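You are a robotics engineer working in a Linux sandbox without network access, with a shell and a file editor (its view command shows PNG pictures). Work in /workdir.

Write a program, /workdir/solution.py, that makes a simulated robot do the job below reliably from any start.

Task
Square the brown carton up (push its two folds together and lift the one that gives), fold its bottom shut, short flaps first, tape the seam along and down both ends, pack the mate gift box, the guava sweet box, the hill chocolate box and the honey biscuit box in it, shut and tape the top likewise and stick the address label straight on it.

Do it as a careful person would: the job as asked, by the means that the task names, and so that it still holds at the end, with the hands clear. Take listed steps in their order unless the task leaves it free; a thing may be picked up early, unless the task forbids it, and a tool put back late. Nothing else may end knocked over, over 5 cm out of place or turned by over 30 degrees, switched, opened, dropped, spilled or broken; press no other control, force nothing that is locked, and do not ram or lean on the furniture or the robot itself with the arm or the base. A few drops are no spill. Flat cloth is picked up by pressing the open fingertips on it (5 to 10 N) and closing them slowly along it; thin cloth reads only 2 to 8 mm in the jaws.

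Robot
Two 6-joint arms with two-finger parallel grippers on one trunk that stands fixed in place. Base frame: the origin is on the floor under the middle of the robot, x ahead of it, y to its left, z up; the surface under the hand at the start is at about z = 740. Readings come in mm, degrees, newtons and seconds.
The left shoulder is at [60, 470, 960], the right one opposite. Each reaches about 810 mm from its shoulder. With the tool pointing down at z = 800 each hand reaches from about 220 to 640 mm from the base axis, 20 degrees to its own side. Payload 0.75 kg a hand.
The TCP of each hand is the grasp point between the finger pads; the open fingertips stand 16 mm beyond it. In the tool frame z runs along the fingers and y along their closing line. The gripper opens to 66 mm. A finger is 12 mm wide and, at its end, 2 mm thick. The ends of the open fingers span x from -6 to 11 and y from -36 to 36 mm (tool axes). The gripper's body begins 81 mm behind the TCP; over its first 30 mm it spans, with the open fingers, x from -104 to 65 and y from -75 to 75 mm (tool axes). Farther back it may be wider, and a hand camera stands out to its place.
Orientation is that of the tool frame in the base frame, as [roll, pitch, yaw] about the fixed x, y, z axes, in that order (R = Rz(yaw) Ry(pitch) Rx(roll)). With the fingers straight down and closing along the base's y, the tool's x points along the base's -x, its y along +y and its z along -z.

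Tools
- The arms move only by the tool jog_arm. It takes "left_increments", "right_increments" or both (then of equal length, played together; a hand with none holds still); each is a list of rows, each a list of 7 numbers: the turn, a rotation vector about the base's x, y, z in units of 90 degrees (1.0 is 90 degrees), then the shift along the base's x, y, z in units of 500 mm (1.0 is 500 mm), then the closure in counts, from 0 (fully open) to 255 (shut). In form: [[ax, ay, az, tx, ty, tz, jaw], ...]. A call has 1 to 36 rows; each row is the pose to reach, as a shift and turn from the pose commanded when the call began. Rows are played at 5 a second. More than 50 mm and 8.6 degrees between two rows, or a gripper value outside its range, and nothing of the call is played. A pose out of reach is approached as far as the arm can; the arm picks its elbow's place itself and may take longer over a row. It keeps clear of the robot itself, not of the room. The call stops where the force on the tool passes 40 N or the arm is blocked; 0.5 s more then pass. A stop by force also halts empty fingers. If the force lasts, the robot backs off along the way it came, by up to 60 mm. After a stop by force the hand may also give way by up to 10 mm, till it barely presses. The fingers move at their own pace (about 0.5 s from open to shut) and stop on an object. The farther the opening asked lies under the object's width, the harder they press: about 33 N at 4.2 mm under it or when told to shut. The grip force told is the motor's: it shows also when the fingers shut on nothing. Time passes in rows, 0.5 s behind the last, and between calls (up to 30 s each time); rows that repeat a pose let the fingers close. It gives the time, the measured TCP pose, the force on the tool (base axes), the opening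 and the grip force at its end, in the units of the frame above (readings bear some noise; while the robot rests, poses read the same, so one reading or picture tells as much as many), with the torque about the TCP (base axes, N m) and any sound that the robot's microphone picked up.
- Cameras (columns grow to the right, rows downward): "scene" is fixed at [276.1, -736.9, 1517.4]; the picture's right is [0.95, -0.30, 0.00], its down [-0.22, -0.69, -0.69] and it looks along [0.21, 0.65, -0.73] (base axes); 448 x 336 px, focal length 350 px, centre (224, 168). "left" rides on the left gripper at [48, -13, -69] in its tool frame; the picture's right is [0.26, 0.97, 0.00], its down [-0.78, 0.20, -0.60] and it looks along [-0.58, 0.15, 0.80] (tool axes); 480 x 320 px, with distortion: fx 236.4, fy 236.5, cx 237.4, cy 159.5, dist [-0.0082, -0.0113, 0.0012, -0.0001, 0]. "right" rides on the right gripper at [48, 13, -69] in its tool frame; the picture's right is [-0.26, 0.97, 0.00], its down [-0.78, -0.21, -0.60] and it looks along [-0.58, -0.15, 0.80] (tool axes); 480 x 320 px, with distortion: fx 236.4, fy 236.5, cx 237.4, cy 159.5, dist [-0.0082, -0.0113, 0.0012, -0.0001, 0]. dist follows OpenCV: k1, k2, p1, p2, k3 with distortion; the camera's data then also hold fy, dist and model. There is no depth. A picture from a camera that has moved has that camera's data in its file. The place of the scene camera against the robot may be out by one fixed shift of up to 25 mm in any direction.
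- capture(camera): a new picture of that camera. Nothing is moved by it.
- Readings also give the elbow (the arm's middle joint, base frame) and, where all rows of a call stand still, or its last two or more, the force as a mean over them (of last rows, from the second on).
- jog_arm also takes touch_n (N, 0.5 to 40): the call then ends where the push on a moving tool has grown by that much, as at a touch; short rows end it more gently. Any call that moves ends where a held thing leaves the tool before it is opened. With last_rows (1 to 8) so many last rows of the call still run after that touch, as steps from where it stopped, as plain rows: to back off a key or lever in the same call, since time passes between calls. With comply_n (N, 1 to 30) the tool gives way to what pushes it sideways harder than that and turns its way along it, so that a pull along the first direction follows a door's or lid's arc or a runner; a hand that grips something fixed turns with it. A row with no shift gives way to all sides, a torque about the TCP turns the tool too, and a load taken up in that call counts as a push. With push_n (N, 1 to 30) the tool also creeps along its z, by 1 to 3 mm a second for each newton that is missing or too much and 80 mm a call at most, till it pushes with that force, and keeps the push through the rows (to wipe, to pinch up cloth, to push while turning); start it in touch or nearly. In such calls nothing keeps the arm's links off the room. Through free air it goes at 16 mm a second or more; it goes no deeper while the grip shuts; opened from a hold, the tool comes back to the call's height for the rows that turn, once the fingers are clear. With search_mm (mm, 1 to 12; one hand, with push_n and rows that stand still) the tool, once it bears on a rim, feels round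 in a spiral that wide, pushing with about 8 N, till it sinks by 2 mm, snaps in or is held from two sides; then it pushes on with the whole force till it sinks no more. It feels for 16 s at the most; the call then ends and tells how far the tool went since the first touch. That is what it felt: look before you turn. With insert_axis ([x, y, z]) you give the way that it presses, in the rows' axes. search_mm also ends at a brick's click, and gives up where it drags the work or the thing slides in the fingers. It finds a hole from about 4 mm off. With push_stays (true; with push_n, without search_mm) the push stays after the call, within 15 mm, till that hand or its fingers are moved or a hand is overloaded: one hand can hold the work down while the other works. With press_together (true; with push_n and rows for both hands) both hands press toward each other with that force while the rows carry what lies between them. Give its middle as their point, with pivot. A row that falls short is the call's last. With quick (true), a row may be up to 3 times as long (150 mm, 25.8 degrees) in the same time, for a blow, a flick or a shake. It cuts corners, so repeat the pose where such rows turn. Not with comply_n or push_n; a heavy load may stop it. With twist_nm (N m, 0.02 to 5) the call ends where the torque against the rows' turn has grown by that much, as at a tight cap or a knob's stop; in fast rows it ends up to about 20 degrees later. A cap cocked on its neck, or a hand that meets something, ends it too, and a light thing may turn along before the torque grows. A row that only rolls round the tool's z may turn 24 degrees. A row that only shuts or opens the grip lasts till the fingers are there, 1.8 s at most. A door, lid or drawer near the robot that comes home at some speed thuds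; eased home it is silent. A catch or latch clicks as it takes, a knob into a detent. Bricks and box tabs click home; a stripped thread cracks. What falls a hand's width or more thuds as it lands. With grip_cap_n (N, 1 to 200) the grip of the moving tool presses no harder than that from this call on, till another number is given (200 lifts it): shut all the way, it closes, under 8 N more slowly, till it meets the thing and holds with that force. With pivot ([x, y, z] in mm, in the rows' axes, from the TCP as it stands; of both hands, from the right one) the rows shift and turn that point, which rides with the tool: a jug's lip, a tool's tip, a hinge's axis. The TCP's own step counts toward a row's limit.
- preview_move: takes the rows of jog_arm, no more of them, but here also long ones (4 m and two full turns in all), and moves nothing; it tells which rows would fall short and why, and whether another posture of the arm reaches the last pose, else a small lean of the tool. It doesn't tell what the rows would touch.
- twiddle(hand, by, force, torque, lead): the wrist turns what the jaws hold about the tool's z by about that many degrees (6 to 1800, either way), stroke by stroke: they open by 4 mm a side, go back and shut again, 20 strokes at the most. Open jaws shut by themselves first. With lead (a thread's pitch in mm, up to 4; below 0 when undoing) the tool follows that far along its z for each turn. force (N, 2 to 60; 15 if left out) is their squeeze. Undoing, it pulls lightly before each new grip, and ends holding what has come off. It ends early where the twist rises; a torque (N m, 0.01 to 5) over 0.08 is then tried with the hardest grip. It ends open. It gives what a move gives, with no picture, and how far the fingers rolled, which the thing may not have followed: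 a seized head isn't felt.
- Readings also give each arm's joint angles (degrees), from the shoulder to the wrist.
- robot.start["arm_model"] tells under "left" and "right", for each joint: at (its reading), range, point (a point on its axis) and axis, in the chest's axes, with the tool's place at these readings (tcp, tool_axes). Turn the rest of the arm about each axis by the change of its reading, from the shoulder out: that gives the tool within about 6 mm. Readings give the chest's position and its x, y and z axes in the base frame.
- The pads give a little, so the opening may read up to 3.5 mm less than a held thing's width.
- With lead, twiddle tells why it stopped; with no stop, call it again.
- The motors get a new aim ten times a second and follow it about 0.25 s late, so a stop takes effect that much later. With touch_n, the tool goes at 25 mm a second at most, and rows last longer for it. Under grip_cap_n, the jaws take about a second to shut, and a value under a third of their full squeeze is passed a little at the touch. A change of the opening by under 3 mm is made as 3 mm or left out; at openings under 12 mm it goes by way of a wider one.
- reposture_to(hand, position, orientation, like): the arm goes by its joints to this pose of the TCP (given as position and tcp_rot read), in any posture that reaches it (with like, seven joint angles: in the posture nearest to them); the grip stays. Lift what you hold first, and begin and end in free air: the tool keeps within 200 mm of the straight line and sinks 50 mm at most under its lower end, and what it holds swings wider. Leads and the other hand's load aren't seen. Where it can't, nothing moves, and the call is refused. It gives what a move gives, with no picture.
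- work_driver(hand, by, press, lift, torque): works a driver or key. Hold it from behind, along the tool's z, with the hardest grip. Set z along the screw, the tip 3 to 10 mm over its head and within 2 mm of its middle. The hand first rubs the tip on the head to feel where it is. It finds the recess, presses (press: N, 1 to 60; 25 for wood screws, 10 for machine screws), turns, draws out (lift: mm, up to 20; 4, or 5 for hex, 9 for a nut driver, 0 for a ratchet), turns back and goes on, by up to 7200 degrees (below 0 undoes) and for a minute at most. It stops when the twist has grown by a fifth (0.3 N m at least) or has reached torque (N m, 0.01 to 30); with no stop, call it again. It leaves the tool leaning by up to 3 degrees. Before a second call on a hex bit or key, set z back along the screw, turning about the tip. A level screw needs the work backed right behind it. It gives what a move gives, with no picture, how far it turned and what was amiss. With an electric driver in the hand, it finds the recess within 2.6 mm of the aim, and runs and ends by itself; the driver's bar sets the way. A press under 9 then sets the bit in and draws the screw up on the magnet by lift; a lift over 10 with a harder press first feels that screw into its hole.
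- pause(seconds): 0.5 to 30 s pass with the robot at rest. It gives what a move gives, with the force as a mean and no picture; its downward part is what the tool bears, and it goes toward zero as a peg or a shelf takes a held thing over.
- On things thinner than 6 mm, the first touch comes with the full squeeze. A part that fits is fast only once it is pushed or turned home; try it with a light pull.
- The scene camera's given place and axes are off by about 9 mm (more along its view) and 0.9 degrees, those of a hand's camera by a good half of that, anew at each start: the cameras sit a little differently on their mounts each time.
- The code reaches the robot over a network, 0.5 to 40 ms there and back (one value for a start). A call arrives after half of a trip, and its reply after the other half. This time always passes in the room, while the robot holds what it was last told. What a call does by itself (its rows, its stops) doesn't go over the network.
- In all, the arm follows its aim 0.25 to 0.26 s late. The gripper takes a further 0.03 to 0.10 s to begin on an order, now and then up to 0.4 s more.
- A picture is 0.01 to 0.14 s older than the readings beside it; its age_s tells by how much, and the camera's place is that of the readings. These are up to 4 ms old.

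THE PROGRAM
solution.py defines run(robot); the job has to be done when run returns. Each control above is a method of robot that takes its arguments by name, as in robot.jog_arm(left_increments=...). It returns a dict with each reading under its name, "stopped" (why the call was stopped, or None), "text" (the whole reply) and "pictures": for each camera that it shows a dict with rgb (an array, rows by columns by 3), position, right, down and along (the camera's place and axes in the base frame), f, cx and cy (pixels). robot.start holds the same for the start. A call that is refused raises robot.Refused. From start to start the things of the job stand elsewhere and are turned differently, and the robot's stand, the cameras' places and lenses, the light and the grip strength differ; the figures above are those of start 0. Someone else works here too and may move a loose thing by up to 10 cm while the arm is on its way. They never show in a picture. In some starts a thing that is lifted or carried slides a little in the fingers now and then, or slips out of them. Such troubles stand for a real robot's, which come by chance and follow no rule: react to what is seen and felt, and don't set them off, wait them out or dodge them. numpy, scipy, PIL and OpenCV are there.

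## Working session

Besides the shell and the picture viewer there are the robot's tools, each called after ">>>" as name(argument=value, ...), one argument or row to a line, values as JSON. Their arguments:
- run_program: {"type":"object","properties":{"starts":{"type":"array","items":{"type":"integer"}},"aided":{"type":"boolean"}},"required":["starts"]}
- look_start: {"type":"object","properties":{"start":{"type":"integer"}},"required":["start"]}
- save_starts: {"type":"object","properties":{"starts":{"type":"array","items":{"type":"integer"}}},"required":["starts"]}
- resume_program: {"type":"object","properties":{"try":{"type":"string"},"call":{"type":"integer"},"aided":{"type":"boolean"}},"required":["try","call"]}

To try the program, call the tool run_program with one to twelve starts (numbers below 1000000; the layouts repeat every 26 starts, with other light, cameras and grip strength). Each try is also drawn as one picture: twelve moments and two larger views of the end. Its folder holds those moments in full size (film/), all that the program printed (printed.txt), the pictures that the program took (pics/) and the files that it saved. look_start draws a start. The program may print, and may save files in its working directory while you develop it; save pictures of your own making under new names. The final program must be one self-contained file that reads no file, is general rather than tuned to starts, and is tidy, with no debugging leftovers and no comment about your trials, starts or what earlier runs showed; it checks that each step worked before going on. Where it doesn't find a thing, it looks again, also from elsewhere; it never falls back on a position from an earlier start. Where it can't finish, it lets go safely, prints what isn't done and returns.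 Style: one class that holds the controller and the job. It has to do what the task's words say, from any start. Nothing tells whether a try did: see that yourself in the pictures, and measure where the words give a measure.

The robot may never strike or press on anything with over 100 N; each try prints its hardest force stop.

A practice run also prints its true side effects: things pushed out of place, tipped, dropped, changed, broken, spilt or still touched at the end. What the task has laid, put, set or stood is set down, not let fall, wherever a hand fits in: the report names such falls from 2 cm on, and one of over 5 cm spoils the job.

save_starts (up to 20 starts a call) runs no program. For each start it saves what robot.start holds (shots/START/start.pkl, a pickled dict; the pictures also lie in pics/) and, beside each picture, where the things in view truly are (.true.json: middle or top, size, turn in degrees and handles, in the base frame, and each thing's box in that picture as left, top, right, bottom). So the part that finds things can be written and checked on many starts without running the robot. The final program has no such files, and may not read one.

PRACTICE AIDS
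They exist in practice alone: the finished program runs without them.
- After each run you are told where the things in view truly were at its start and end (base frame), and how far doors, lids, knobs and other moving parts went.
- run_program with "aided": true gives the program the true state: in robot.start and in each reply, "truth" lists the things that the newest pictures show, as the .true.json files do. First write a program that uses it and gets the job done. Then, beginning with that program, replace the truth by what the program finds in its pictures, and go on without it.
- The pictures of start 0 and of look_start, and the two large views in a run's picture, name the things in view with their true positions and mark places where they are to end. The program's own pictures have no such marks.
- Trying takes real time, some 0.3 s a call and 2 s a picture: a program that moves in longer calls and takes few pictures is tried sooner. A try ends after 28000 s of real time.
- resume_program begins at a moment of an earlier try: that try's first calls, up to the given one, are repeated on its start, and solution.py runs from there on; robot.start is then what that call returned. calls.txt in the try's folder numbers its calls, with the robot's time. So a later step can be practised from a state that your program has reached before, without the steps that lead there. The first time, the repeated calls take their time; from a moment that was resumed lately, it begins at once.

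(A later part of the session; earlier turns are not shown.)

```bash
cd /workdir; cat src/h_pack.py src/i_label.py src/z_tail.py; cat devrun.py
```

```text
    # Turning the carton over and packing it

    def at_walls(self, *way, gap=0, squeeze=0):
        """Both hands' fingertips at the long walls, through (place, height, roll, lean)."""
        ways = {h: [] for h in HANDS}
        for hand, ((x, y, yaw), z, roll, lean) in itertools.product(HANDS, way):
            out, up = -SIDE[hand] * heading(yaw), turn(heading(yaw) * roll) @ Z
            point = vec(x, y, z) + (HALF_WIDTH + 3 + 6 * abs(sin(lean)) + gap) * out
            ways[hand].append(pressing(hand, tips_at(point, axes(-out * cos(lean) - up * sin(lean), up), OPEN), -squeeze * out))
        return ways

    def carry(self, *way):
        """Squeezes the carton between both hands, takes it along a way and lets go.

        The fingertips only hold while they stand square to the walls."""
        self.move(self.at_walls(way[0], gap=16), step=25)
        self.move(self.at_walls(way[0], squeeze=3), step=12)
        for stage in way:
            stop = self.move(self.at_walls(stage, squeeze=17), step=15, swing=7)
            if stop or norm(self.tips(LEFT) - self.tips(RIGHT)) < 2 * HALF_WIDTH - 15:
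                raise RuntimeError('the carton has slipped')
        self.move(self.at_walls(way[-1], gap=16), step=12)

    def turn_over(self):
        """Rolls the carton onto its end and on onto its taped bottom."""
        if self.make_room():
            self.see_carton(self.overview())

        def spot(place, ahead):
            return place + vec(*heading(place[2] - 90)[:2], 0) * ahead

        start, end = spot(self.carton.place, 20), vec(*TURN_SPOT)
        self.travel(self.at_walls((start, 935, 0, 14), gap=55))
        grip = [(start, 905, 0, 4)]
        if clearance(self.body(LEFT, self.at_walls(*grip, gap=16)[LEFT][0]), self.blocks('carton')) < 6:
            grip = [(start, 911, 0, 12), (spot(end, 20), 907, 0, 5)]
        self.carry(*grip, (grip[-1][0], 935, 0, 2), (spot(end, 45), 972, -30, 0), (spot(end, 15), 968, -60, 0),
                   (end, 930, -90, 0), (end, 882, -90, 0))
        place = self.spot_near(PACK_SPOT)
        start, end = spot(end, 54), spot(place, -14)
        landing = vec(end[0], *TURN_SPOT[1:])
        self.carry((start, 884, -90, 0), (start, 915, -100, 0), (start, 925, -135, 0), (landing, 890, -180, -4),
                   (landing, 842, -180, -8), (landing, 822, -180, -20), (landing, 824, -180, -30), (end, 824, -180, -30))
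        self.move(self.at_walls((end, 900, -180, -34), gap=70))
        self.note_carton(TABLE + WALL + 3, (*place, 0, 0, 0, 0, 0))
        self.see_carton(self.overview())

    def in_carton(self, name, end, height, tilt=0):
        """The left hand with a box whose underside is at a height over its stack's place."""
        middle, along, _ = self.frame()
        distance, lean, offset = STACKS[name]
        box = SimpleNamespace(foot=vec(*(middle + distance * along)[:2], height), yaw=yaw_of(along), size=self.boxes[name].size)
        position, tool, _ = self.box_grip(box, 1, lean, offset)
        return position, turn(along * tilt) @ tool, 0

    def pack_box(self, name):
        """Tries to set a box on its stack in the carton; returns whether it lies there."""
        ends = self.packing_ends(name, self.boxes[name])
        if not ends:
            if not self.park(name, False):
                raise RuntimeError(f'the {name} is out of reach')
            return False
        end = min(ends, key=lambda e: abs(wrap(yaw_of(heading(self.boxes[name].yaw) * e) - 175)))
        if not self.take_box(LEFT, name, end, *STACKS[name][1:]):
            return False
        height = TABLE + 7 + sum(self.boxes[n].size[2] for n in self.packed if STACKS[n] == STACKS[name])
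        over = self.carton.rim + FLAP + 20
        tilt = next((a for a in (0, 6, 12) if leeway(LEFT, self.in_carton(name, 1, over, a)) > 4), 18)
        if not self.carried(LEFT, name, self.travel({LEFT: [raised(self.goal[LEFT]), self.in_carton(name, 1, over, tilt)]}, step=55, swing=14)):
            return False
        self.go(LEFT, self.in_carton(name, 1, over - 70, tilt / 2), self.in_carton(name, 1, over - 110), step=22)
        self.settle([LEFT])
        self.go(LEFT, self.in_carton(name, 1, height - 3), step=14, hold=1)
        if self.lag(LEFT)[2] < -20:
            raise RuntimeError(f'the {name} does not go into the carton')
        self.put_box(LEFT)
        self.go(LEFT, *(shifted(self.in_carton(name, 1, z, a), 0, OPEN) for z, a in ((over - 110, 0), (over - 70, tilt / 2), (over, tilt))))
        return True

    def pack(self):
        for name in BOXES:
            if not any(self.pack_box(name) for _ in range(6)):
                raise RuntimeError(f'the {name} is not to be packed')
            self.packed.append(name)
        self.see_carton(self.overview())

    # The label

    def at_label(self, middle, yaw, slant, opening, back=0):
        """The left jaws on the free end of a level label, which they come at from the side by `slant`."""
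        way = heading(yaw - slant)
        point = middle - 45 * heading(yaw) + 18 * heading(yaw + 90) - back * way
        return tips_at(point, axes(way * cos(20) - Z * sin(20), np.cross(way, Z)), opening)

    def on_top(self, distance, up, opening):
        """The right fingertips on the label."""
        middle, along, across = self.frame()
        return tips_at(middle + distance * along + 40 * across + (up + 2) * Z, leaning(-Z, (-across, 29)), opening)

    def take_label(self):
        """Peels the label off its feeder; returns the slant at which it is held."""
        self.search(LEFT, 'label', self.seek_label, vec(600, 100, TABLE) if self.label is None else self.label)
        middle, yaw = vec(*self.label[:2], TABLE + LABEL_HEIGHT), self.label[2]
        slant = next((a for a in (55, 62, 70, 78) if leeway(LEFT, self.at_label(middle, yaw, a, 0), True) > 6), 55)
        self.repose(LEFT, self.at_label(middle + 60 * Z, yaw, slant, 32, 70), True)
        self.go(LEFT, self.at_label(middle, yaw, slant, 32, 45))
        self.settle([LEFT], 1.5)
        self.go(LEFT, self.at_label(middle, yaw, slant, 32), step=12)
        self.settle([LEFT], 1.5, 1)
        self.grip([LEFT], 0)
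        self.go(LEFT, *(self.at_label(middle - back * heading(yaw) + up * Z, yaw, slant, 0)
                        for back, up in ((10, 20), (20, 50), (40, 90), (80, 160))), step=12)
        return slant

    def see_label(self, views, middle, yaw, droop):
        """How far the label's middle and yaw are from those given; None if it is not seen near them."""
        guess = vec(*(middle - LABEL[0] / 2 * heading(yaw)), yaw, droop)
        values, _, agree = self.fit(views, lambda v: [('white', label_shape(*v))], guess, (15, 15, 2, 10, 1 + droop / 5), (16, 10, 6, 4))
        shift = values[:3] + LABEL[0] / 2 * heading(values[3]) - middle
        return (shift * (1, 1, 0), values[3] - yaw) if agree > .35 else None

    def stick_label(self):
        """Lays the label on the back flap, its hanging end first, and smooths it down by spreading the right fingers."""
        def over(distance, up, opening=0, back=0):
            return self.at_label(spot + distance * along + up * Z, yaw, slant, opening, back)

        middle, along, across = self.frame()
        spot, yaw = middle + 42 * across + 2 * Z, yaw_of(-along)
        for _ in range(3):
            slant = self.take_label()
            self.move({LEFT: [over(-12, 150), over(-12, 95)],
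                       RIGHT: [self.resting(RIGHT), watching(RIGHT, middle - 110 * across + 330 * Z, spot + 60 * Z)]})
            self.settle([LEFT], 1.5)
            if miss := self.see_label([self.look(RIGHT)], spot - 12 * along + 95 * Z, yaw, 58):
                break
            self.go(LEFT, over(-12, 150, OPEN, 60))
        else:
            raise RuntimeError('the label does not come off its feeder')
        spot, yaw = spot - miss[0] * (norm(miss[0]) > 7), yaw - miss[1] * (abs(miss[1]) > 3)
        self.go(LEFT, over(-10, 45), over(0, 12), step=9)
        self.travel({RIGHT: [self.on_top(-24, 70, 4)]})
        self.go(RIGHT, self.on_top(-24, 20, 4), self.on_top(-24, -5, 4), step=14)
        self.go(RIGHT, self.on_top(-24, -5, 60), hold=2)
        self.go(LEFT, over(0, 12, 14), over(0, 12, 14, 40), step=8)
        self.go(LEFT, over(0, 70, 14, 110))
        self.go(RIGHT, self.on_top(-24, 15, 60), self.on_top(0, 15, 4), self.on_top(22, 15, 4), self.on_top(22, -5, 4), step=14, hold=1)
        self.go(RIGHT, self.on_top(22, -5, 60), hold=2)
        self.go(RIGHT, self.on_top(22, 80, 60))
        self.repose(LEFT, self.resting(LEFT), False)
        views = self.overview()
        self.see_carton(views)
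        middle, along, across = self.frame()
        miss = self.see_label(views, middle + 42 * across + 2 * Z, yaw_of(-along), 0)
        if not miss or abs(miss[1]) > 8:
            raise RuntimeError('the label does not lie straight on the carton')

    # The whole job

    def steps(self):
        def shut(side, spot, tab):
            return [(f'fold the short {side} flaps', lambda: self.fold_short_flaps(self.spot_near(spot))),
                    (f'fold the long {side} flaps', self.fold_long_flaps), (f'tape the {side}', lambda: self.tape(tab))]

        return [('find the things', self.survey), ('make room', self.make_room), ('square the carton up', self.square_up),
                ('stand it up', self.stand_up), *shut('bottom', BOTTOM_SPOT, 60), ('turn it over', self.turn_over),
                ('pack the boxes', self.pack), *shut('top', TOP_SPOT, 47), ('stick the label on', self.stick_label)]

    def let_go(self):
        """Sets down what the hands hold, and draws them back."""
        if self.gun_home is not None and self.has_gun():
            self.put_gun()
        for hand in HANDS:
            if len(self.load[hand]):
                position, tool, _ = self.pose(hand)
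                self.go(hand, shifted(self.goal[hand], (TABLE - (self.load[hand] @ tool.T + position)[:, 2].min()) * Z), step=10, touch_n=12)
        self.grip(HANDS, OPEN)
        self.move({h: [shifted(backed(self.pose(h), 50), 60 * Z, OPEN)] for h in HANDS})

    def run(self):
        steps = self.steps()
        for k, (_, step) in enumerate(steps):
            try:
                step()
            except (RuntimeError, self.robot.Refused) as trouble:
                print(f'Stopped: {trouble}. Not done: ' + ', '.join(name for name, _ in steps[k:]) + '.')
                with contextlib.suppress(RuntimeError, self.robot.Refused):
                    self.let_go()
                return
        print('The carton is packed, taped and labelled.')


def run(robot):
    CartonJob(robot).run()
"""development wrapper: logging, checkpoints, resume"""
import sys,os,time,pickle,glob,traceback,re
sys.path.insert(0,'/workdir')
import numpy as np, cv2
import job
from job import *
np.set_printoptions(precision=1,suppress=True,linewidth=220)
LOG=open('log.txt','w'); REC=open('rec.pkl','wb')
def log(*a): print(*a,file=LOG,flush=True)
def say(*a): print(*a); log(*a)
class Link:
    more=None
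    def __init__(s,robot,n=0): s.r=robot; s.start=robot.start; s.Refused=robot.Refused; s.n=n; s.truth={}; s.wall={}; s.fresh={}; s.note(robot.start)
    def note(s,r):
        s.fresh={t['name']:t for t in r.get('truth') or []}; s.truth.update(s.fresh)
    def __getattr__(s,name):
        def call(**kw):
            t=time.time(); r=getattr(s.r,name)(**kw); s.n+=1; s.wall[name]=s.wall.get(name,0)+time.time()-t; s.note(r); return r
        return call
    def brief(s):
        f=s.fresh; out=[]
        for k in ('brown carton','brown carton back wall'):
            if k in f: out.append('%s %s %s %s'%(k[13:] or 'front',f[k]['centre'],f[k].get('yaw',''),f[k].get('tilt','')))
        out+=['%s %.0f'%(''.join(w[0] for w in n.split()[2:]),t['now']) for n,t in sorted(f.items()) if 'now' in t]
        if s.more: out+=['%s %s %s %s'%(k.split()[0],f[k]['centre'],f[k].get('yaw',''),f[k].get('tilt','')) for k in f if re.search(s.more,k)]
        return ' '.join(out)
def where():
    return '>'.join('%s:%d'%(f.name,f.lineno) for f in traceback.extract_stack() if f.filename.endswith('job.py') and f.name not in('go','move','grip','send','run'))[-60:]
class Dev(CartonJob):
    watch=()
    def send(self,rows,**o):
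        r=super().send(rows,**o); w=where()
        extra=[l for l in self.now['text'].split('\n') if not l.startswith(('left_','right_','chest','time_s','left joints','right joints','stops so far','truth'))]
        log('#%d t%.0f %s rows %d'%(self.robot.n,self.now['time_s'],w,max(map(len,rows.values()))),*['| %s tips %s lag %s F %s w %.1f q %s'%(h[0],self.tips(h),self.lag(h),self.force(h),self.read(h)[2],self.joints(h).round().astype(int)) for h in rows],[e[:150] for e in extra] or '')
        if any(re.search(k,w) for k in self.watch): self.peek()
        elif self.robot.fresh and not w.startswith(('survey','make_room')): log('      T',self.robot.brief(),self.gunlog())
        for h in rows: pickle.dump((h,self.robot.n,self.command[h],self.joints(h),self.now[h+'_force'],self.now[h+'_moment'],r),REC); REC.flush()
        return r
    def peek(self,cam='scene'):
        P=self.robot.capture(camera=cam)['pictures'][cam]; cv2.imwrite('p%03d.png'%self.robot.n,P['rgb'][...,::-1]); log('      P%d'%self.robot.n,self.robot.brief(),self.gunlog())
    def gunlog(self):
        T=self.robot.truth; g=self.robot.fresh.get('red tape gun')
        if not g or not len(self.load[RIGHT]) or self.gun_home is None or self.carton is None: return ''
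        F=self.pose(RIGHT)[1]@GUN_SAG.T; o=self.pose(RIGHT)[0]-F@GUN_GRIP; gy=F[:,1]; gc=vec(*g['centre'])
        for _ in range(4): gx=unit(gc-vec(*g['handles'][0])-17*gy); gy=unit(gy-gx*(gx@gy))
        b=heading(self.carton.place[2]+wrap(T['brown carton']['yaw']+90-self.carton.place[2],180)); a=np.cross(Z,b); c=(vec(*T['brown carton']['centre'])+vec(*T['brown carton back wall']['centre']))/2; c[2]=self.carton.rim+2
        B=np.array([a,b,Z]); tilt=lambda x:yaw_of((-x@a,-x[2]))
        return 'roller %s tilt %.0f skew %s read %s %.0f'%(B@(gc+141.5*gx-50.5*gy-c),tilt(gx),57.3*(B@np.cross(gx,gy))[::2],B@(o+F@ROLLER-c),tilt(F[:,0]))
    def taped(self,view,a,b):
        r=super().taped(view,a,b); log('   taped %.2f'%r,view.n); return r
    def sight_gun(self,f):
        super().sight_gun(f); log('   sighted: aim aside %.0f'%self.gun_aside)
    def roll(self,*a,**k):
        r=super().roll(*a,**k)
        if self.gunwatch or 'red tape gun' not in self.robot.fresh: self.peek('right')
        log('      M %.2f w %.1f ff %.0f'%(vec(*self.now['right_moment'])@self.frame()[2],self.read(RIGHT)[2],self.now['right_finger_force'])); return r
    gunwatch=False
    def tape(self,tab):
        try: super().tape(tab)
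        finally:
            if not len(self.load[RIGHT]):
                m,a,b=self.frame(); self.travel({RIGHT:[watching(RIGHT,m-215*a-190*b+130*Z,m-90*a-20*Z)]}); self.peek('right'); os.rename('p%03d.png'%self.robot.n,'far%d.png'%tab); self.travel({RIGHT:[self.resting(RIGHT)]})
    def view_of(self,hand,shot,joints,pose):
        pickle.dump(dict(hand=hand,shot=shot,joints=joints,pose=pose,truth=self.robot.fresh,fault=self.fault,tint=dict(self.table_tint)),open('v%03d.pkl'%self.robot.n,'wb'))
        v=super().view_of(hand,shot,joints,pose); v.n=self.robot.n; log('#%d look'%v.n,hand,where(),self.robot.brief()); return v
    def fit(self,views,model,guess,*a,**k):
        r=super().fit(views,model,guess,*a,**k); log('   fit',where(),vec(*guess),'->',r[0],'sd',r[1],'agree %.2f'%r[2])
        for v in views:
            if not hasattr(v,'im'): v.im=cv2.resize(np.uint8(v.rgb[...,::-1]),None,fx=1.5,fy=1.5)
            if len(views)>2 and (len(guess)<7 and k.get('calibrate') or len(guess)==4): continue
            for c,F in model(r[0]): cv2.polylines(v.im,[np.int32(np.clip(q*1.5+.25,-3000,3000)*8) for q in self.project(v,F)],True,(255,255,0) if r[2]>.6 else (255,0,255),1,cv2.LINE_AA,3)
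            cv2.imwrite('f%03d.png'%v.n,v.im)
        return r
def startno(): return int(os.getcwd().split('start')[-1])
def main(robot,src=None,first=0,last=99,watch=(),cls=Dev,extra=None,skip=()):
    """src: run whose checkpoint before step `first` is taken up"""
    link=Link(robot); j=cls(link); j.watch=watch
    if src is not None:
        n,state=pickle.load(open(glob.glob('/workdir/runs/%03d_start%d/ck%02d.pkl'%(src,startno(),first))[0],'rb')); j.__dict__.update(state); link.n=n; j.watch=watch
    t0=time.time(); steps=j.steps()
    def check(k):
        pickle.dump((link.n,{a:b for a,b in j.__dict__.items() if a!='robot'}|{'now':{a:b for a,b in j.now.items() if a not in('pictures','truth')}}),open('ck%02d.pkl'%k,'wb'))
    try:
        for k in range(first,min(last+1,len(steps))):
            if k in skip: continue
            check(k); link.more={1:'box',2:'box',8:'box',12:'address'}.get(k); say('== step %d %s: call %d, sim %.0f, wall %.0f'%(k,steps[k][0],link.n,j.now['time_s'],time.time()-t0)); steps[k][1]()
        check(k+1); say('== end: call %d, sim %.0f, wall %.0f'%(link.n,j.now['time_s'],time.time()-t0),{a:round(b) for a,b in link.wall.items()})
        if extra: extra(j)
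    except Exception as e:
        say('FAILED at call',link.n,traceback.format_exc()[-700:]); j.peek()
    return j
```

```bash
cd /workdir; cat src/e_open.py; cat lg.py; cat mock.py | head -80
```

```text
    # Opening the carton

    def overview(self):
        self.travel({h: [self.resting(h)] for h in HANDS})
        views = [self.look(h) for h in HANDS]
        self.see_boxes(views[:1])
        return views

    def find_card(self, views, shape, guesses, strides, spread):
        """Fits a model of the carton; looks again from higher up if the views do not bear it out."""
        for rise in (0, 50, 95):
            if rise:
                self.travel({h: [shifted(self.resting(h), vec(-.3, -SIDE[h] * .5, 1) * rise)] for h in HANDS})
                views = [self.look(h) for h in HANDS]
            best = None, .5
            for guess, share in itertools.product(guesses, (1, 0)):
                start = self.cover(views, lambda v: shape(*v), guess, np.multiply(strides, share))
                values, _, agree = self.fit(views, lambda v: [('card', shape(*v))], start, spread, (10, 6, 4) if share else (24, 14, 8, 4))
                best = max(best, (values, agree), key=lambda fit: fit[1])
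                if agree > .7:
                    break
            if best[0] is not None:
                return best[0]
        raise RuntimeError('the carton is not to be seen as it should be')

    def see_flat(self, views):
        """Finds the carton that lies flat or, after a try that failed, ajar."""
        if self.ajar:
            *place, self.ajar = self.find_card(views, tube_shape, [(*self.flat, self.ajar)], (8, 8, 2, 4), (30, 30, 10, 10))
        else:
            *place, _ = self.find_card(views, flat_shape, [(*self.flat, 0)], (8, 8, 2, 0), (30, 30, 10, 10))
        self.flat = vec(*place)

    def see_tube(self, views, guesses):
        self.tube = self.find_card(views, tube_shape, guesses, (8, 8, 2, 4), (30, 30, 10, 20))
        corners = tube_shape(*self.tube).reshape(-1, 3)
        self.obstacles['carton'] = block((*corners.mean(0)[:2], TABLE), self.tube[2],
                                         (np.ptp(corners @ heading(self.tube[2])), 275, np.ptp(corners[:, 2])))

    def at_fold(self, hand, point, yaw, opening=OPEN, lean=17):
        """A hand that leans away from the flat carton, with its lower fingertip at a point."""
        out = heading(yaw) * SIDE[hand]
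        return tips_at(point, leaning(-heading(yaw + 90), (out, lean)), opening, -SIDE[hand])

    def at_folds(self, x, y, yaw, heights=(TABLE, TABLE)):
        """Both hands with a fingertip just outside a fold."""
        return {LEFT: self.at_fold(LEFT, vec(x, y, heights[0]) - 14 * heading(yaw), yaw, 0, 42),
                RIGHT: self.at_fold(RIGHT, vec(x, y, heights[1]) + 424 * heading(yaw), yaw)}

    def flat_cost(self, x, y, yaw):
        """How ill a place of the flat carton suits the work on it."""
        fold, u, w = vec(x, y, TABLE + 5), heading(yaw), heading(yaw + 90)
        rim = np.array([fold + u * a + w * b + Z * max(z, -a) for a in range(-75, 421, 25) for b in range(-138, 139, 46) for z in (0, 70)])
        blocks = self.blocks('table', 'carton', *BOXES)
        gaps = [clearance(rim, blocks) - 14] + [clearance(self.body(*hand), blocks) - 8 for hand in self.at_folds(x, y, yaw).items()]
        gaps += [x - 355, 435 - x, y + 112, 3 * (8 - abs(yaw + 90))]
        return (abs(x - 395) + abs(y + 10) + abs(yaw + 90)) / 10 - 4 * sum(min(0, gap) for gap in gaps)

    def flat_spot(self, yaw):
        return vec(*min(itertools.product(range(360, 500, 7), range(-105, 56, 10), [yaw]), key=lambda s: self.flat_cost(*s)))

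    def on_flat(self, hand, place, distance, lean):
        """Shut fingers on the flat carton, at a distance from its left fold, leaning toward their shoulder."""
        point = vec(*place[:2], TABLE + 12) + heading(place[2]) * distance
        return tips_at(point, leaning(-X, (unit((SHOULDER[hand] - point) * (1, 1, 0)), lean)), 0)

    def drag_flat(self, holds, spot):
        """Slides the flat carton with a press that goes by each arm's reach, as it is stiffer near its shoulder."""
        def pose(hand, share, shift):
            return shifted(self.on_flat(hand, self.flat + (spot - self.flat) * share, *holds[hand]), shift)

        rise = 60 + 2 * HALF_WIDTH * sin(self.ajar)
        self.travel({LEFT: [self.resting(LEFT)]} | {h: [pose(h, 0, rise * Z)] for h in holds})
        self.move({h: [pose(h, 0, 5 * Z)] for h in holds}, step=20, hold=1)
        self.feel_down(holds)
        press = {h: vec(-6, 0, self.tips(h)[2] - TABLE - 12 - norm((self.tips(h) - SHOULDER[h])[:2]) / 68) for h in holds}
        self.move({h: [pose(h, k, press[h]) for k in (0, .35, .7, 1.06)] for h in holds}, step=18, swing=4, hold=1)
        self.move({h: [shifted(self.pose(h), rise * Z, 0)] for h in holds})
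        self.flat = spot

    def place_flat(self):
        """Brings the flat carton to where both hands reach its folds freely; only two hands can turn it."""
        for attempt in range(8):
            self.see_flat(self.overview())
            spot = self.flat_spot(-90)
            lean = next((a for a in range(10, 45, 3) if all(leeway(LEFT, shifted(self.on_flat(LEFT, place, 45, a), up * Z)) > 3
                                                            for place in (self.flat, spot) for up in (0, 70))), None)
            spot = spot if lean else self.flat_spot(self.flat[2])
            in_place = (self.flat_cost(*self.flat) < self.flat_cost(*spot) + 12 + 6 * attempt
                        or norm((spot - self.flat) * (1, 1, 3)) < 14 + 4 * attempt)
            self.keep_free = self.body(LEFT, self.at_folds(*(self.flat if in_place else spot))[LEFT])
            if self.make_room():
                continue
            if in_place:
                return
            self.drag_flat({LEFT: (45, lean), RIGHT: (245, 10)} if lean else {RIGHT: (205, 0)}, spot)

    def pinch_folds(self, lift):
        """Sets a fingertip of each hand against a fold. Returns the carton's right foot, or None if that fails.

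        The folds only give if they are pushed on the line between the two sheets, `lift` over the table."""
        def poses(*heights):
            return {h: [self.at_folds(*self.flat, z)[h] for z in heights] for h in HANDS}

        self.travel(poses((TABLE + 75,) * 2))
        before = self.flat
        self.see_flat([self.look(h) for h in HANDS])
        u = heading(self.flat[2])
        if abs((self.flat - before)[:2] @ u[:2]) > 11 or norm(self.flat - before) > 35:
            return None
        self.move(poses((TABLE + 22,) * 2, (TABLE + 4,) * 2), step=18)
        self.feel_down(HANDS)
        floor = vec(*(self.tips(h, -SIDE[h])[2] for h in HANDS))
        if floor.max() < TABLE + 20:
            self.move(poses(floor + (-4, lift)))
            self.settle([RIGHT], 1.5, 3)
            for push in (40, 10, 8, 8):
                self.go(RIGHT, shifted(self.goal[RIGHT], -push * u), step=10)
                if self.lag(RIGHT) @ -u > 12:
                    return vec(*self.tips(RIGHT, -1)[:2], floor[1] + 4) - 2 * HALF_WIDTH * u
        self.move({h: [shifted(self.pose(h), 70 * Z)] for h in HANDS})
        return None

    def on_wall(self, foot, *arc, opening=OPEN, on_top=False):
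        """The right hand round the carton's right foot, through (angle, push, press, lean).

        Its outer fingertip follows the fold; with `on_top`, its inner one follows the upper wall."""
        u = heading(self.flat[2])
        foot = foot + on_top * (4 * Z - 46 * u)
        return [tips_at(foot + 2 * HALF_WIDTH * (u * cos(angle) + Z * sin(angle)) - push * u - press * Z,
                        leaning(np.cross(u, Z), (u, lean)), opening, 1 if on_top else -1) for angle, push, press, lean in arc]

    def swing_wall(self, foot, *arc, opening=OPEN, on_top=False, **options):
        return self.go(RIGHT, *self.on_wall(foot, *arc, opening=opening, on_top=on_top), **options)

    def raise_fold(self, foot):
        """Lifts the right fold, pushes till it gives and takes the walls upright. Returns the right foot, or None."""
        u, stop, span = heading(self.flat[2]), self.tips(LEFT), norm(self.tips(RIGHT, -1) - self.tips(LEFT))
        self.swing_wall(foot, (2, 16, 0, 17), (9, 18, 0, 17), step=8)
        for push in (36, 48):
            stopped = self.swing_wall(foot, *((a, p, 0, 17) for a, p in ((9, push), (9, push), (10, push), (19, 30), (29, 22))), step=8, hold=1)
            if norm(self.tips(RIGHT, -1) - self.tips(LEFT)) < span - 7 and self.lag(RIGHT) @ -u > 5:
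                self.swing_wall(foot, *((a, 10 - a / 10, 3, 17) for a in (36, 46, 56, 66, 76, 85)), opening=46, step=14)
                if norm(self.lag(RIGHT)) < 30:
                    return foot + ((self.tips(LEFT) - stop) @ u) * u
                break
            if stopped or self.lag(RIGHT) @ -u < 5:
                break
        self.swing_wall(foot, (28, -8, 0, 17), (2, -26, 0, 17), (2, -40, -80, 17), step=20)
        self.go(LEFT, shifted(self.goal[LEFT], 70 * Z - 30 * u))
        return None

    def raise_again(self):
        """Takes the walls of a carton that stands ajar upright, against the left hand. Returns the right foot."""
        u = heading(self.flat[2])
        foot = vec(*self.flat[:2], TABLE + 3) + 2 * HALF_LENGTH * u
        over, down = (self.at_folds(*self.flat, (z, z))[LEFT] for z in (TABLE + 75, TABLE + 6))
        self.travel({LEFT: [over], RIGHT: self.on_wall(foot, (self.ajar, -24, -60, 17))})
        self.move({LEFT: [down], RIGHT: self.on_wall(foot, (self.ajar, -24, 10, 17))}, step=18)
        self.feel_down([LEFT])
        foot += ((self.tips(LEFT) - foot) @ u + 2 * HALF_LENGTH + 3) * u
        self.swing_wall(foot, *((a, 4, 10, 17) for a in np.linspace(self.ajar, 85, 7)), step=12)
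        self.swing_wall(foot, (85, 4, 10, 17), opening=46)
        return foot

    def bend_walls(self, foot):
        """Takes the upright walls well over, as they spring back.

        First the inner fingertip holds the upper wall, so that the outer one can get behind the right wall.
        Its press also keeps the carton from sliding once the left hand has made way."""
        u = heading(self.flat[2])
        self.swing_wall(foot, (86, 2, 5, 8), (87, 2, 12, 1), (88, 2, 17, -6), opening=46, on_top=True, step=10, hold=1)
        press = 17 + np.clip(13 + self.lag(RIGHT)[2], -5, 7)
        self.swing_wall(foot, (89, 2, press, -4), (91, 2, press, 6), (94, 2, press, 18), on_top=True, step=10)
        self.go(LEFT, shifted(self.goal[LEFT], 60 * Z - 45 * u), shifted(self.goal[LEFT], 190 * Z - 150 * u), step=40)
        self.swing_wall(foot, *((a, 4, press - up, 18) for a, up in ((101, 0), (110, 3), (119, 6), (127, 8), (135, 9), (135, 9))), on_top=True, step=15)
        self.obstacles['carton'] = block((*(foot - 90 * u)[:2], TABLE), self.flat[2], (320, 275, 172))
        self.swing_wall(foot, *((a, 0, press - up, 18) for a, up in ((122, 13), (108, 15), (94, 17), (80, 21), (68, 39), (68, 99))), on_top=True, step=20)

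    def square_up(self):
        for lift in (10, 8, 12, 10, 7, 10):
            self.place_flat()
            foot = self.raise_again() if self.ajar else self.pinch_folds(lift)
            foot = foot if foot is None or self.ajar else self.raise_fold(foot)
            if foot is None:
                continue
            self.bend_walls(foot)
            left_foot = foot - 2 * HALF_LENGTH * heading(self.flat[2])
            self.see_tube(self.overview(), [(*left_foot[:2], self.flat[2], angle) for angle in (70, 35, 3)])
            if self.tube[3] > 55:
                return
            del self.obstacles['carton']
            self.flat, self.ajar = self.tube[:3], self.tube[3] * (self.tube[3] > 10)
        raise RuntimeError('the carton does not open')

    def hanging(self, hinge, yaw, tip, opening=0):
        """The right hand on the long flap by which the opened carton is tipped upright."""
        axis, side, out = (turn(Z * yaw) @ turn(Y * tip)).T
        way = axis * cos(20) + side * sin(20)
        return hinge - 64 * axis - 10 * side, axes(way, np.cross(way, out)), opening

    def stand_up(self):
        """Takes the opened carton by its upper bottom flap and stands it bottom up."""
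        for _ in range(3):
            x, y, yaw, angle = self.tube
            u, yaw = heading(yaw), yaw + 90
            wall = 2 * HALF_WIDTH * (u * cos(angle) + Z * sin(angle))
            hinge = vec(x, y, TABLE + 3) + HALF_LENGTH * u + wall - WALL / 2 * heading(yaw)
            self.travel({RIGHT: [backed(self.hanging(hinge + up * Z, yaw, 12, OPEN), 52) for up in (110, -12)]}, step=60)
            self.go(RIGHT, self.hanging(hinge - 6 * Z, yaw, 7, OPEN), step=20)
            self.go(RIGHT, self.hanging(hinge - 2 * Z, yaw, 4), hold=4)
            if self.holds(RIGHT, 4, 2.2):
                break
            self.go(RIGHT, *(backed(self.hanging(hinge + up * Z, yaw, 12, OPEN), 52) for up in (-12, 110)))
            self.see_tube(self.overview(), [self.tube])
        else:
            raise RuntimeError('the flap is not to be gripped')
        to_middle = HALF_WIDTH * vec(-sin(angle), cos(angle), 0)
        start, end = vec(440, -135, 990) + to_middle, vec(*BOTTOM_SPOT[:2], 975)
        way = [self.hanging(vec(x, hinge[1] + (-135 - hinge[1]) * tip / 90, z), yaw * (1 - tip / 90), tip)
               for x, z, tip in ((hinge[0] - 5, 960, 10), (365, 1000, 35), (400, 1000, 65), (440, 990, 90))]
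        for share in np.linspace(.125, 1, 8):
            yaw = (BOTTOM_SPOT[2] - 180) * share
            way.append(self.hanging(start + (end - start) * share - turn(Z * yaw) @ to_middle, yaw, 90))
        self.go(RIGHT, *way, shifted(way[-1], -30 * Z), step=24, swing=7.5, hold=3)
        self.settle([RIGHT], tries=1)
        self.go(RIGHT, shifted(way[-1], -51 * Z), step=8, hold=1)
        self.grip([RIGHT], 40)
        self.go(RIGHT, backed(self.goal[RIGHT], 70))
        self.note_carton(TABLE + 2 * FLAP + WALL - 86, (*BOTTOM_SPOT, angle - 90, 0, 0, 0, 0))
        self.see_carton(self.overview())

import sys,glob,re
# lg.py RUN[_START] [first call] [last call]
a=sys.argv[1].split('_'); f=glob.glob('/workdir/runs/%03d_start%s/log.txt'%(int(a[0]),a[1] if len(a)>1 else '*'))[0]
lo=int(sys.argv[2]) if len(sys.argv)>2 else 0; hi=int(sys.argv[3]) if len(sys.argv)>3 else 10**9; n=0
Q=len(sys.argv)>4
for l in open(f):
    m=re.match(r'#(\d+)',l)
    if m: n=int(m.group(1))
    if not lo<=n<=hi: continue
    l=l.rstrip()
    if not Q: l=re.sub(r' q \[[^\]]*\]','',l)
    l=re.sub(r'(-?\d+)\.\d?(?=[ \],])',lambda m:str(round(float(m.group(0)))),l); l=re.sub(r' +',' ',l).replace('[ ','[').replace(' ]',']')
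    l=re.sub(r'\S*>(\w+:\d+>\w+:\d+)',r'\1',l); l=re.sub(r'>(travel|look|follow|settle):\d+',r'>\1',l); l=re.sub(r' back wall \[[^\]]*\]','',l); l=l.replace('rows ','r').replace(' tips','').replace(',','')
    if len(sys.argv)<=4 or sys.argv[4]!='f': l=re.sub(r' ([bflr]tf (-?0|1|2)|[blr]w (88|92)|[lr]bf 90)\b','',l); l=re.sub(r'\w+:\d+><genexpr>:\d+>','',l)
    if ' look ' in l: l=l.split('>look')[0]
    print(l[:250])
"""kinematic dry run of job.py: python3 mock.py START..."""
import sys,pickle,json,traceback,time
sys.path.insert(0,'/workdir')
from job import *
import job
np.set_printoptions(precision=0,suppress=True,linewidth=200)
def where(): return '>'.join('%s:%d'%(f.name,f.lineno) for f in traceback.extract_stack() if f.filename.endswith('job.py') and f.name not in('go','move','grip','send','run','<lambda>','<genexpr>'))[-70:]
def truth(s):
    T={}
    for k in (s,):
        for c in ['scene','left','right']:
            for t in json.load(open(f'/workdir/shots/{k}/pics/000_{c}.true.json'))['things']: T[t['name']]=t
    return T
from scipy.spatial import cKDTree
def _box(x,y,d): return np.array(list(itertools.product(*[np.linspace(a,b,2+int((b-a)/9)) for a,b in (x,y,d)])))
_fix=np.vstack([_box((-22,22),(-78,78),(90,121)),_box((-125,-22),(-25,25),(109,156)),_box((42,65),(-22,22),(83,110)),_box((-30,30),(-30,30),(121,240))])
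def dense(pose):
    F=[(x*(6+.4*min(d,57)),sd*(pose[2]/2+y*(2+.5*min(d,57))),d) for d in range(0,80,8) for x in (-1,0,1) for y in (0,1) for sd in (-1,1)]
    return (np.vstack([F,_fix])*(1,1,-1)+Z*16)@pose[1].T+pose[0]
def hands(a,b):
    A,B=dense(a),dense(b); d,i=cKDTree(A).query(B); k=d.argmin(); return d[k]-20,'left part',(A[i[k]]-a[0])@a[1],'right part',(B[k]-b[0])@b[1],'left at',a[0]
class Rob:
    class Refused(Exception): pass
    def __init__(s,n):
        s.start=pickle.load(open(f'/workdir/shots/{n}/start.pkl','rb')); s.r={k:v for k,v in s.start.items() if k!='pictures'}; s.t=0; s.calls=0; s.pics=0; s.j=None; s.seen=set()
        s.cmd={h:(vec(*s.r[h+'_position'])+Z*8,np.diag([-1.,1,-1]),66) for h in HANDS}
    def warn(s,kind,*a):
        w=where()
        if '_gun:' in w and kind in('right gun','right table'): return
        if 'drag_flat' in w and 'table' in kind or kind=='hands' and a[0]>-4: return
        if (w,kind) not in s.seen: s.seen.add((w,kind)); print('  ',w,kind,*a)
    def put(s,h,pose,q):
        p=nudged(h,pose,q,sag(q)); s.cmd[h]=pose
        s.r[h+'_position']=p[0]; s.r[h+'_tcp_rot']=Rotation.from_matrix(p[1]).as_euler('xyz',degrees=True); s.r[h+'_grip_width']=pose[2]; s.r[h+'_joint angles']=np.insert(q,2,0)
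    def out(s): s.calls+=1; return dict(s.r,stopped=None,text="heard: rip, snap",time_s=s.t)
    def jog_arm(s,**kw):
        c0=dict(s.cmd); hs=[h for h in HANDS if h+'_increments' in kw]; n=len(kw[hs[0]+'_increments']); worst={}
        for k in range(n):
            for h in hs:
                w=np.array(kw[h+'_increments'][k]); pose=(c0[h][0]+w[3:6]*500,turn(w[:3]*90)@c0[h][1],66*(1-w[6]/255)); f=3 if kw.get('quick') else 1
                assert steps(s.cmd[h],pose,50*f,8.6*f)<=1,'row too long'
                q0=np.delete(s.r[h+'_joint angles'],2); fl=min((False,True),key=lambda f:np.abs(inverse(h,pose,f)-q0).sum()); q=inverse(h,pose,fl)
                def note(kind,v,*a):
                    if v<0 and v<worst.get(kind,(0,))[0]: worst[kind]=(round(v),)+a
                note(h+' reach',leeway(h,pose,fl)-1.5,pose[0],q); note(h+' jump',60-np.abs(q-q0).max(),q0,q)
                s.put(h,pose,q); P=s.j.body(h,pose)
                for name,b in s.j.obstacles.items():
                    if name=='table': note(h+' table',clearance(P[8:],[b])+6,pose[0])
                    elif 'take_box' in where() and 'box' in name: pass
                    elif name!='carton' or kw.get('quick'): note(h+' '+name,clearance(P,[b])+(0 if name!='carton' else 6),pose[0])
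            if norm(s.cmd[LEFT][0]-s.cmd[RIGHT][0])<400: note('hands',*hands(s.cmd[LEFT],s.cmd[RIGHT]))
        for k,v in worst.items(): s.warn(k,*v)
        s.t+=n*.2+.5; return s.out()
    def reposture_to(s,hand,position,orientation,like):
        pose=(vec(*position),Rotation.from_euler('xyz',orientation,degrees=True).as_matrix(),s.cmd[hand][2]); q=np.delete(like,2)
        if leeway(hand,pose,q[4]<0)<2: s.warn('repost reach',q)
        s.put(hand,pose,q); s.t+=4; return s.out()
    def pause(s,seconds): s.t+=seconds; return s.out()
import os; RETRY=os.environ.get('RETRY')
class Dry(CartonJob):
    def look(self,hand): self.robot.pics+=1; return SimpleNamespace(hand=hand)
    def holds(self,*a): return True
    def lag(self,hand): return Z*9*((self.goal[RIGHT][0]-self.rolling(135,-5,32)[0])@self.frame()[1]>0) if 'roll_along' in where() else -heading(self.flat[2])*20 if ('pinch_folds' in where() or 'raise_fold' in where()) and 'settle' not in where() else np.zeros(3)
    def tips(self,hand,side=0):
        p=super().tips(hand,side)
        if 'turn_over' in where(): p=p-SIDE[hand]*Y*50
        if 'drag_flat' in where(): p[2]=TABLE+12
        if 'raise_fold' in where() and hand==RIGHT: p=p+heading(self.flat[2])*18
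        if 'pinch_folds' in where(): p[2]=max(p[2],TABLE); p=p+heading(self.flat[2])*18*(hand==RIGHT and p[2]>744)
        return p
    def cover(self,views,shape,guess,strides): return vec(*guess)
    def fit(self,views,model,guess,spread,*a,**k): return vec(*guess),np.zeros(len(guess)),1
    def seek_box(self,name,views,*a): return self.boxes.get(name)
    def taped(self,*a): return 1
    def seek_gun(self,*a): return True
    def seek_label(self,*a): return True
    def study(self,views):
        T=self.T
        if 'brown carton' in T: c=T['brown carton']; self.flat=vec(*(vec(*c['centre'])-122*heading(c['yaw']))[:2],c['yaw'])
        else: c=T['brown carton back wall']; self.flat=vec(*(vec(*c['centre'])-292*heading(-90))[:2],-90)
```

```bash
cd /workdir; python3 lg.py 98_7 150 158 | cut -c1-420; echo; python3 lg.py 98_9 190 224 | cut -c1-330
```

```text
#150 t249 <lambda>:1648>travel r5 | r [508 -271 1002] lag [4 1 0] F [-12 -2 -2] w 65.7
 T front [419 -14 876] 158 90 bbf 90 fbf 90
 P151 front [419 -14 876] 158 90 bbf 90 fbf 90
#152 t250 <lambda>:1648>travel r5 | r [325 -334 1109] lag [3 0 2] F [6 2 4] w 65.7
 T front [419 -14 876] 158 90 bbf 90 fbf 90
== step 7 turn it over: call 152 sim 250 wall 1034
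#153 t254 turn_over:1519>travel r12 | l [457 34 932] lag [-1 0 2] F [-10 5 1] w 66 | r [344 -238 931] lag [1 0 4] F [1 -1 2] w 65.7
 T front [419 -14 876] 158 90 bbf 90 fbf 90
#154 t255 turn_over:1523>carry:1502 r3 | l [448 8 911] lag [-8 -11 -6] F [-16 15 12] w 66 | r [358 -202 902] lag [2 2 2] F [-2 -2 4] w 65.7
 T front [419 -14 876] 158 90 bbf 90 fbf 90
#155 t256 turn_over:1523>carry:1503 r3 | l [454 5 912] lag [-28 -30 -7] F [-22 26 18] w 66 | r [364 -185 904] lag [1 2 2] F [-4 -3 3] w 65.7
 T front [419 -14 876] 158 90 bbf 90 fbf 90
#156 t257 turn_over:1523>carry:1505 r4 | l [446 -8 915] lag [0 0 0] F [7 -5 0] w 66 | r [361 -175 906] lag [0 0 0] F [-1 0 0] w 66 ['stopped in row 4 (left hand): the arm was blocked (hand on something outside); the commanded pose is now the measured
 T front [419 -5 876] 159 90 bbf 90 fbf 90
FAILED at call 156
 ~~~~~~~~~~~^^
 File "/workdir/job.py" line 1523 in turn_over
 self.carry(*grip (grip[-1][0] 935 0 2) (spot(end 45) 972 -30 0) (spot(end 15) 968 -60 0)
 ~~~~~~~~~~^^^^^^^^^^^^^^^^^^^^^^^^^^^^^^^^^^^^^^^^^^^^^^^^^^^^^^^^^^^^^^^^^^^^^^^^^^^^^^^^^^^^^^^^^^^^^
 (end 930 -90 0) (end 882 -90 0))
 ^^^^^^^^^^^^^^^^^^^^^^^^^^^^^^^^^^^^^^^
 File "/workdir/job.py" line 1507 in carry
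 raise RuntimeError('the carton has slipped')
RuntimeError: the carton has slipped

 P157 front [419 -5 876] 159 90 bbf 90 fbf 90

#190 look right overview:963
 fit see_boxes:768>seek_box:754 [270 300 740 75] -> [270 300 740 75] sd [20 20 2 10] agree 0.00
 fit see_boxes:768>seek_box:754 [495 255 740 75] -> [496 257 740 76] sd [1 0 2 1] agree 1.00
 fit see_boxes:768>seek_box:754 [385 278 740 164] -> [385 278 740 164] sd [20 20 2 10] agree 0.00
 fit see_boxes:768>seek_box:754 [420 165 740 150] -> [420 168 740 149] sd [1 1 2 2] agree 1.00
 fit see_carton:1202>find_card:976 [360 -25 83 0 0 0 0 0] -> [367 -25 84 3 0 0 0 -1] sd [1 1 0 1 8 1 2 1] agree 0.74
== step 8 pack the boxes: call 190 sim 288 wall 1262
#191 t291 take_box:885>travel r12 | l [264 227 839] lag [0 0 2] F [1 -1 3] w 65.8
 T front [368 55 792] -5 90 bbf 90 fbf 90 mate [265 298 760] 75 0 guava [378 274 757] -16 0 hill [414 162 753] 150 0 honey [490 253 760] -106 0
#192 look left take_box:886
 fit take_box:886>seek_box:754 [270 300 740 75] -> [273 305 740 76] sd [0 1 1 0] agree 1.00
#193 t292 pack_box:1550>take_box:896 r3 | l [272 287 791] lag [1 0 1] F [0 -2 3] w 65.8
 T front [368 55 792] -5 90 bbf 90 fbf 90 mate [265 298 760] 75 0 guava [378 274 757] -16 0 hill [414 162 753] 150 0 honey [490 253 760] -106 0
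#194 t293 pack_box:1550>take_box:898 r3 | l [271 305 761] lag [2 0 1] F [0 -2 2] w 65.8
 T front [368 55 792] -5 90 bbf 90 fbf 90 mate [265 298 760] 75 0 guava [378 274 757] -16 0 hill [414 162 753] 150 0 honey [490 253 760] -106 0
#195 t294 pack_box:1550>take_box:900 r1 | l [271 306 760] lag [2 0 2] F [-1 -1 3] w 56.8
 T front [368 55 792] -5 90 bbf 90 fbf 90 mate [266 298 760] 76 0 guava [378 274 757] -16 0 hill [414 162 753] 150 0 honey [490 253 760] -106 0
#196 t298 pack_box:1555>travel r13 | l [415 -31 966] lag [3 -1 6] F [-7 11 -3] w 56.8
 T front [368 55 792] -5 90 bbf 90 fbf 90 mate [407 -34 966] -6 15 guava [378 274 757] -16 0 hill [414 162 753] 150 0 honey [490 253 760] -106 0
#197 t300 pack_box:1557 r6 | l [417 -28 856] lag [2 -2 6] F [-3 8 0] w 56.8
 T front [368 55 792] -5 90 bbf 90 fbf 90 mate [408 -32 856] -6 10 guava [378 274 757] -16 0 hill [414 162 753] 150 0 honey [490 253 760] -106 0
#198 t300 pack_box:1558>settle r1 | l [419 -30 862] lag [0 0 0] F [-3 8 -2] w 56.8
 T front [368 55 792] -5 90 bbf 90 fbf 90 mate [410 -34 862] -5 10 guava [378 274 757] -16 0 hill [414 162 753] 150 0 honey [490 253 760] -106 0
#199 t303 pack_box:1559 r8 | l [420 -32 770] lag [-1 1 -4] F [1 2 2] w 56.0
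 T front [368 55 792] -5 90 bbf 90 fbf 90 mate [411 -36 771] -6 8 guava [378 274 757] -16 0 hill [414 162 753] 150 0 honey [490 253 760] -106 0
#200 t304 pack_box:1562>put_box:920 r1 | l [420 -32 770] lag [-1 1 -3] F [0 1 2] w 65.8
 T front [368 55 792] -5 90 bbf 90 fbf 90 mate [410 -37 768] -6 0 guava [378 274 757] -16 0 hill [414 162 753] 150 0 honey [490 253 760] -106 0
#201 t306 pack_box:1563 r9 | l [418 -35 974] lag [0 2 -1] F [0 -1 -3] w 65.8
 T front [368 55 792] -5 90 bbf 90 fbf 90 mate [410 -37 768] -6 0 guava [378 274 757] -16 0 hill [414 162 753] 150 0 honey [490 253 760] -106 0
#202 t308 take_box:885>travel r7 | l [385 279 860] lag [2 -1 2] F [6 -4 -1] w 65.8
 T front [368 55 792] -5 90 fbf 90 mate [410 -37 768] -6 0 guava [378 274 757] -16 0 hill [414 162 753] 150 0 honey [490 253 760] -106 0
#203 look left take_box:886
 fit take_box:886>seek_box:754 [385 278 740 164] -> [383 278 741 164] sd [0 0 1 0] agree 1.00
#204 t309 pack_box:1550>take_box:896 r3 | l [400 273 791] lag [2 0 1] F [-5 3 1] w 65.8
 T front [368 55 792] -5 90 fbf 90 mate [410 -37 768] -6 0 guava [378 274 757] -16 0 hill [414 162 753] 150 0 honey [490 253 760] -106 0
#205 t310 pack_box:1550>take_box:898 r3 | l [400 274 754] lag [1 0 2] F [2 -1 2] w 65.8
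 T front [368 55 792] -5 90 bbf 90 fbf 90 mate [410 -37 768] -6 0 guava [378 274 757] -16 0 hill [414 162 753] 150 0 honey [490 253 760] -106 0
#206 t312 pack_box:1550>take_box:900 r1 | l [398 274 752] lag [2 -1 4] F [-1 0 2] w 53.1
 T front [368 55 792] -5 90 bbf 90 fbf 90 mate [410 -37 768] -6 0 guava [378 275 757] -16 0 hill [414 162 753] 150 0 honey [490 253 760] -106 0
#207 t314 pack_box:1555>travel r12 | l [322 -22 960] lag [3 -2 6] F [-7 10 -4] w 53.1
 T front [368 55 792] -5 90 bbf 90 fbf 90 mate [410 -37 768] -6 0 guava [300 -22 966] -6 11 hill [414 162 753] 150 0 honey [490 253 760] -106 0
#208 t316 pack_box:1557 r6 | l [324 -19 851] lag [1 -2 5] F [-7 11 -3] w 53.1
 T front [368 55 792] -5 90 bbf 90 fbf 90 mate [410 -37 768] -6 0 guava [301 -21 857] -6 1 hill [414 162 753] 150 0 honey [490 253 760] -106 0
#209 t317 pack_box:1558>settle r1 | l [326 -21 854] lag [0 0 2] F [4 -6 -4] w 53.1
 T front [368 55 792] -5 90 bbf 90 fbf 90 mate [410 -37 768] -6 0 guava [303 -23 860] -6 0 hill [414 162 753] 150 0 honey [490 253 760] -106 0
#210 t319 pack_box:1559 r8 | l [326 -21 761] lag [-1 0 -1] F [-1 1 0] w 53.1
 T front [368 55 792] -5 90 bbf 90 fbf 90 mate [410 -37 768] -6 0 guava [303 -23 766] -6 1 hill [414 162 753] 150 0 honey [490 253 760] -106 0
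#211 t320 pack_box:1562>put_box:920 r1 | l [326 -20 760] lag [-1 0 0] F [-1 3 1] w 66.1
 T front [368 55 792] -5 90 bbf 90 fbf 90 mate [410 -37 768] -6 0 guava [303 -23 765] -6 0 hill [414 162 753] 150 0 honey [490 253 760] -106 0
#212 t322 pack_box:1563 r9 | l [325 -26 970] lag [0 2 -4] F [4 -7 0] w 66.1
 T front [368 55 792] -5 90 bbf 90 fbf 90 mate [410 -37 768] -6 0 guava [303 -23 765] -6 0 hill [414 162 753] 150 0 honey [490 253 760] -106 0
#213 t324 take_box:885>travel r7 | l [356 201 825] lag [2 0 2] F [1 -1 3] w 66.1
 T front [368 55 792] -5 90 bbf 90 fbf 90 mate [410 -37 768] -6 0 guava [303 -23 765] -6 0 hill [413 160 753] 150 0 honey [490 253 760] -106 0
#214 look left take_box:886
 fit take_box:886>seek_box:754 [420 165 740 150] -> [420 163 740 150] sd [1 0 1 0] agree 0.93
#215 t326 pack_box:1550>take_box:896 r3 | l [402 173 777] lag [2 0 2] F [-2 3 3] w 66.1
 T front [368 55 792] -5 90 bbf 90 fbf 90 mate [410 -37 768] -6 0 guava [303 -23 765] -6 0 hill [391 106 753] 154 0 honey [490 253 760] -106 0
#216 t326 take_box:897>settle r1 | l [404 173 777] lag [1 -1 2] F [-1 0 -2] w 66.1
 T front [368 55 792] -5 90 bbf 90 fbf 90 mate [410 -37 768] -6 0 guava [303 -23 765] -6 0 hill [391 106 753] 154 0 honey [490 253 760] -106 0
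#217 t327 pack_box:1550>take_box:898 r3 | l [422 166 749] lag [-2 -3 -1] F [-2 4 4] w 65.8
 T front [368 55 792] -5 90 bbf 90 fbf 90 mate [410 -37 768] -6 0 guava [303 -23 765] -6 0 hill [391 100 753] 155 0 honey [490 253 760] -106 0
#218 t330 pack_box:1550>take_box:900 r1 | l [423 164 748] lag [-3 0 0] F [-2 3 3] w 0.0
 T front [368 55 792] -5 90 bbf 90 fbf 90 mate [410 -37 768] -6 0 guava [303 -23 765] -6 0 hill [391 99 753] 156 0 honey [490 253 760] -106 0
#219 t332 pack_box:1550>take_box:906 r5 | l [391 182 807] lag [-1 -1 1] F [4 -3 -4] w 65.8
 T front [368 55 792] -5 90 bbf 90 fbf 90 mate [410 -37 768] -6 0 guava [303 -23 765] -6 0 hill [391 99 753] 156 0 honey [490 253 760] -106 0
#220 t333 take_box:885>travel r2 | l [358 202 825] lag [0 -3 3] F [5 -3 -3] w 65.8
 T front [368 55 792] -5 90 bbf 90 fbf 90 mate [410 -37 768] -6 0 guava [303 -23 765] -6 0 hill [391 99 753] 156 0 honey [490 253 760] -106 0
#221 look left take_box:886
 fit take_box:886>seek_box:754 [420 163 740 150] -> [420 163 740 150] sd [20 20 2 10] agree 0.00
#222 t335 repose:519>travel r5 | l [391 204 1046] lag [0 1 1] F [-7 5 -5] w 65.8
 T front [368 55 792] -5 90 fbf 90 mate [410 -37 768] -6 0 guava [303 -23 765] -6 0 hill [391 99 753] 156 0 honey [490 253 760] -106 0
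#223 look left search:818
 fit seek:873>seek_box:754 [400 104 740 160] -> [399 99 740 153] sd [1 1 2 2] agree 0.84
FAILED at call 223 [0]link.nj.now['time_s']time.time()-t0)); steps[k][1]()
 ~~~~~~~~~~~^^
 File "/workdir/job.py" line 1568 in pack
 if not any(self.pack_box(name) for _ in range(6)):
 ~~~^^^^^^^^^^^^^^^^^^^^^^^^^^^^^^^^^^^^^^^
 File "/workdir/job.py" line 1568 in <genexpr>
 if not any(self.pack_box(name) for _ in range(6)):
 ~~~~~~~~~~~~~^^^^^^
 File "/workdir/job.py" line 1547 in pack_box
 raise RuntimeError(f'the {name} is out of reach')
RuntimeError: the hill chocolate box is out of reach

 P224 front [368 55 792] -5 90 fbf 90 mate [410 -37 768] -6 0 guava [303 -23 765] -6 0 hill [391 99 753] 156 0 honey [490 253 760] -106 0
```

```bash
cd /workdir; grep -H "held thing" runs/*/log.txt | sed -E 's/runs\///; s/\/log.txt//' | awk '{print $1,$2,$3}' | cut -c1-150 | tail -40; echo; grep -H "thud" runs/*/log.txt | sed -E 's/runs\///; s/\/log.txt//' | awk '{print $1,$2,$3}' | cut -c1-150 | tail -30
```

```text
075_start0:#222 t234 fold_long_flaps:1142
075_start0:#224 t235 fold_long_flaps:1142
090_start1:#255 t322 ce_flat:1024>make_room:938><genexpr>:938>park:924>travel:491
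090_start1:#314 t394 ce_flat:1024>make_room:938><genexpr>:938>park:924>travel:491
090_start17:#196 t285 ambda>:1531>tape:1366>put_gun:1292>bring_gun:1285>travel:491
090_start2:#173 t204 ce_flat:1024>make_room:938><genexpr>:938>park:924>travel:491
090_start2:#287 t336 ce_flat:1024>make_room:938><genexpr>:938>park:924>travel:491
090_start2:#297 t346 ce_flat:1024>make_room:938><genexpr>:938>park:924>travel:491
090_start7:#164 t194 ce_flat:1024>make_room:938><genexpr>:938>park:924>travel:491
094_start1:#310 t425 <lambda>:1586>tape:1420>put_gun:1328
094_start2:#21 t22 make_room:947><genexpr>:947>park:933>travel:500
094_start6:#31 t33 make_room:947><genexpr>:947>park:933>travel:500
098_start6:#159 t248 ambda>:1648>tape:1482>put_gun:1355>bring_gun:1348>travel:507
098_start7:#42 t51 make_room:954><genexpr>:954>park:941
098_start8:#274 t414 pack:1568><genexpr>:1568>pack_box:1555>travel:507

086_start0:#177 t250 turn_over:1335
090_start17:#196 t285 ambda>:1531>tape:1366>put_gun:1292>bring_gun:1285>travel:491
098_start6:#159 t248 ambda>:1648>tape:1482>put_gun:1355>bring_gun:1348>travel:507
```

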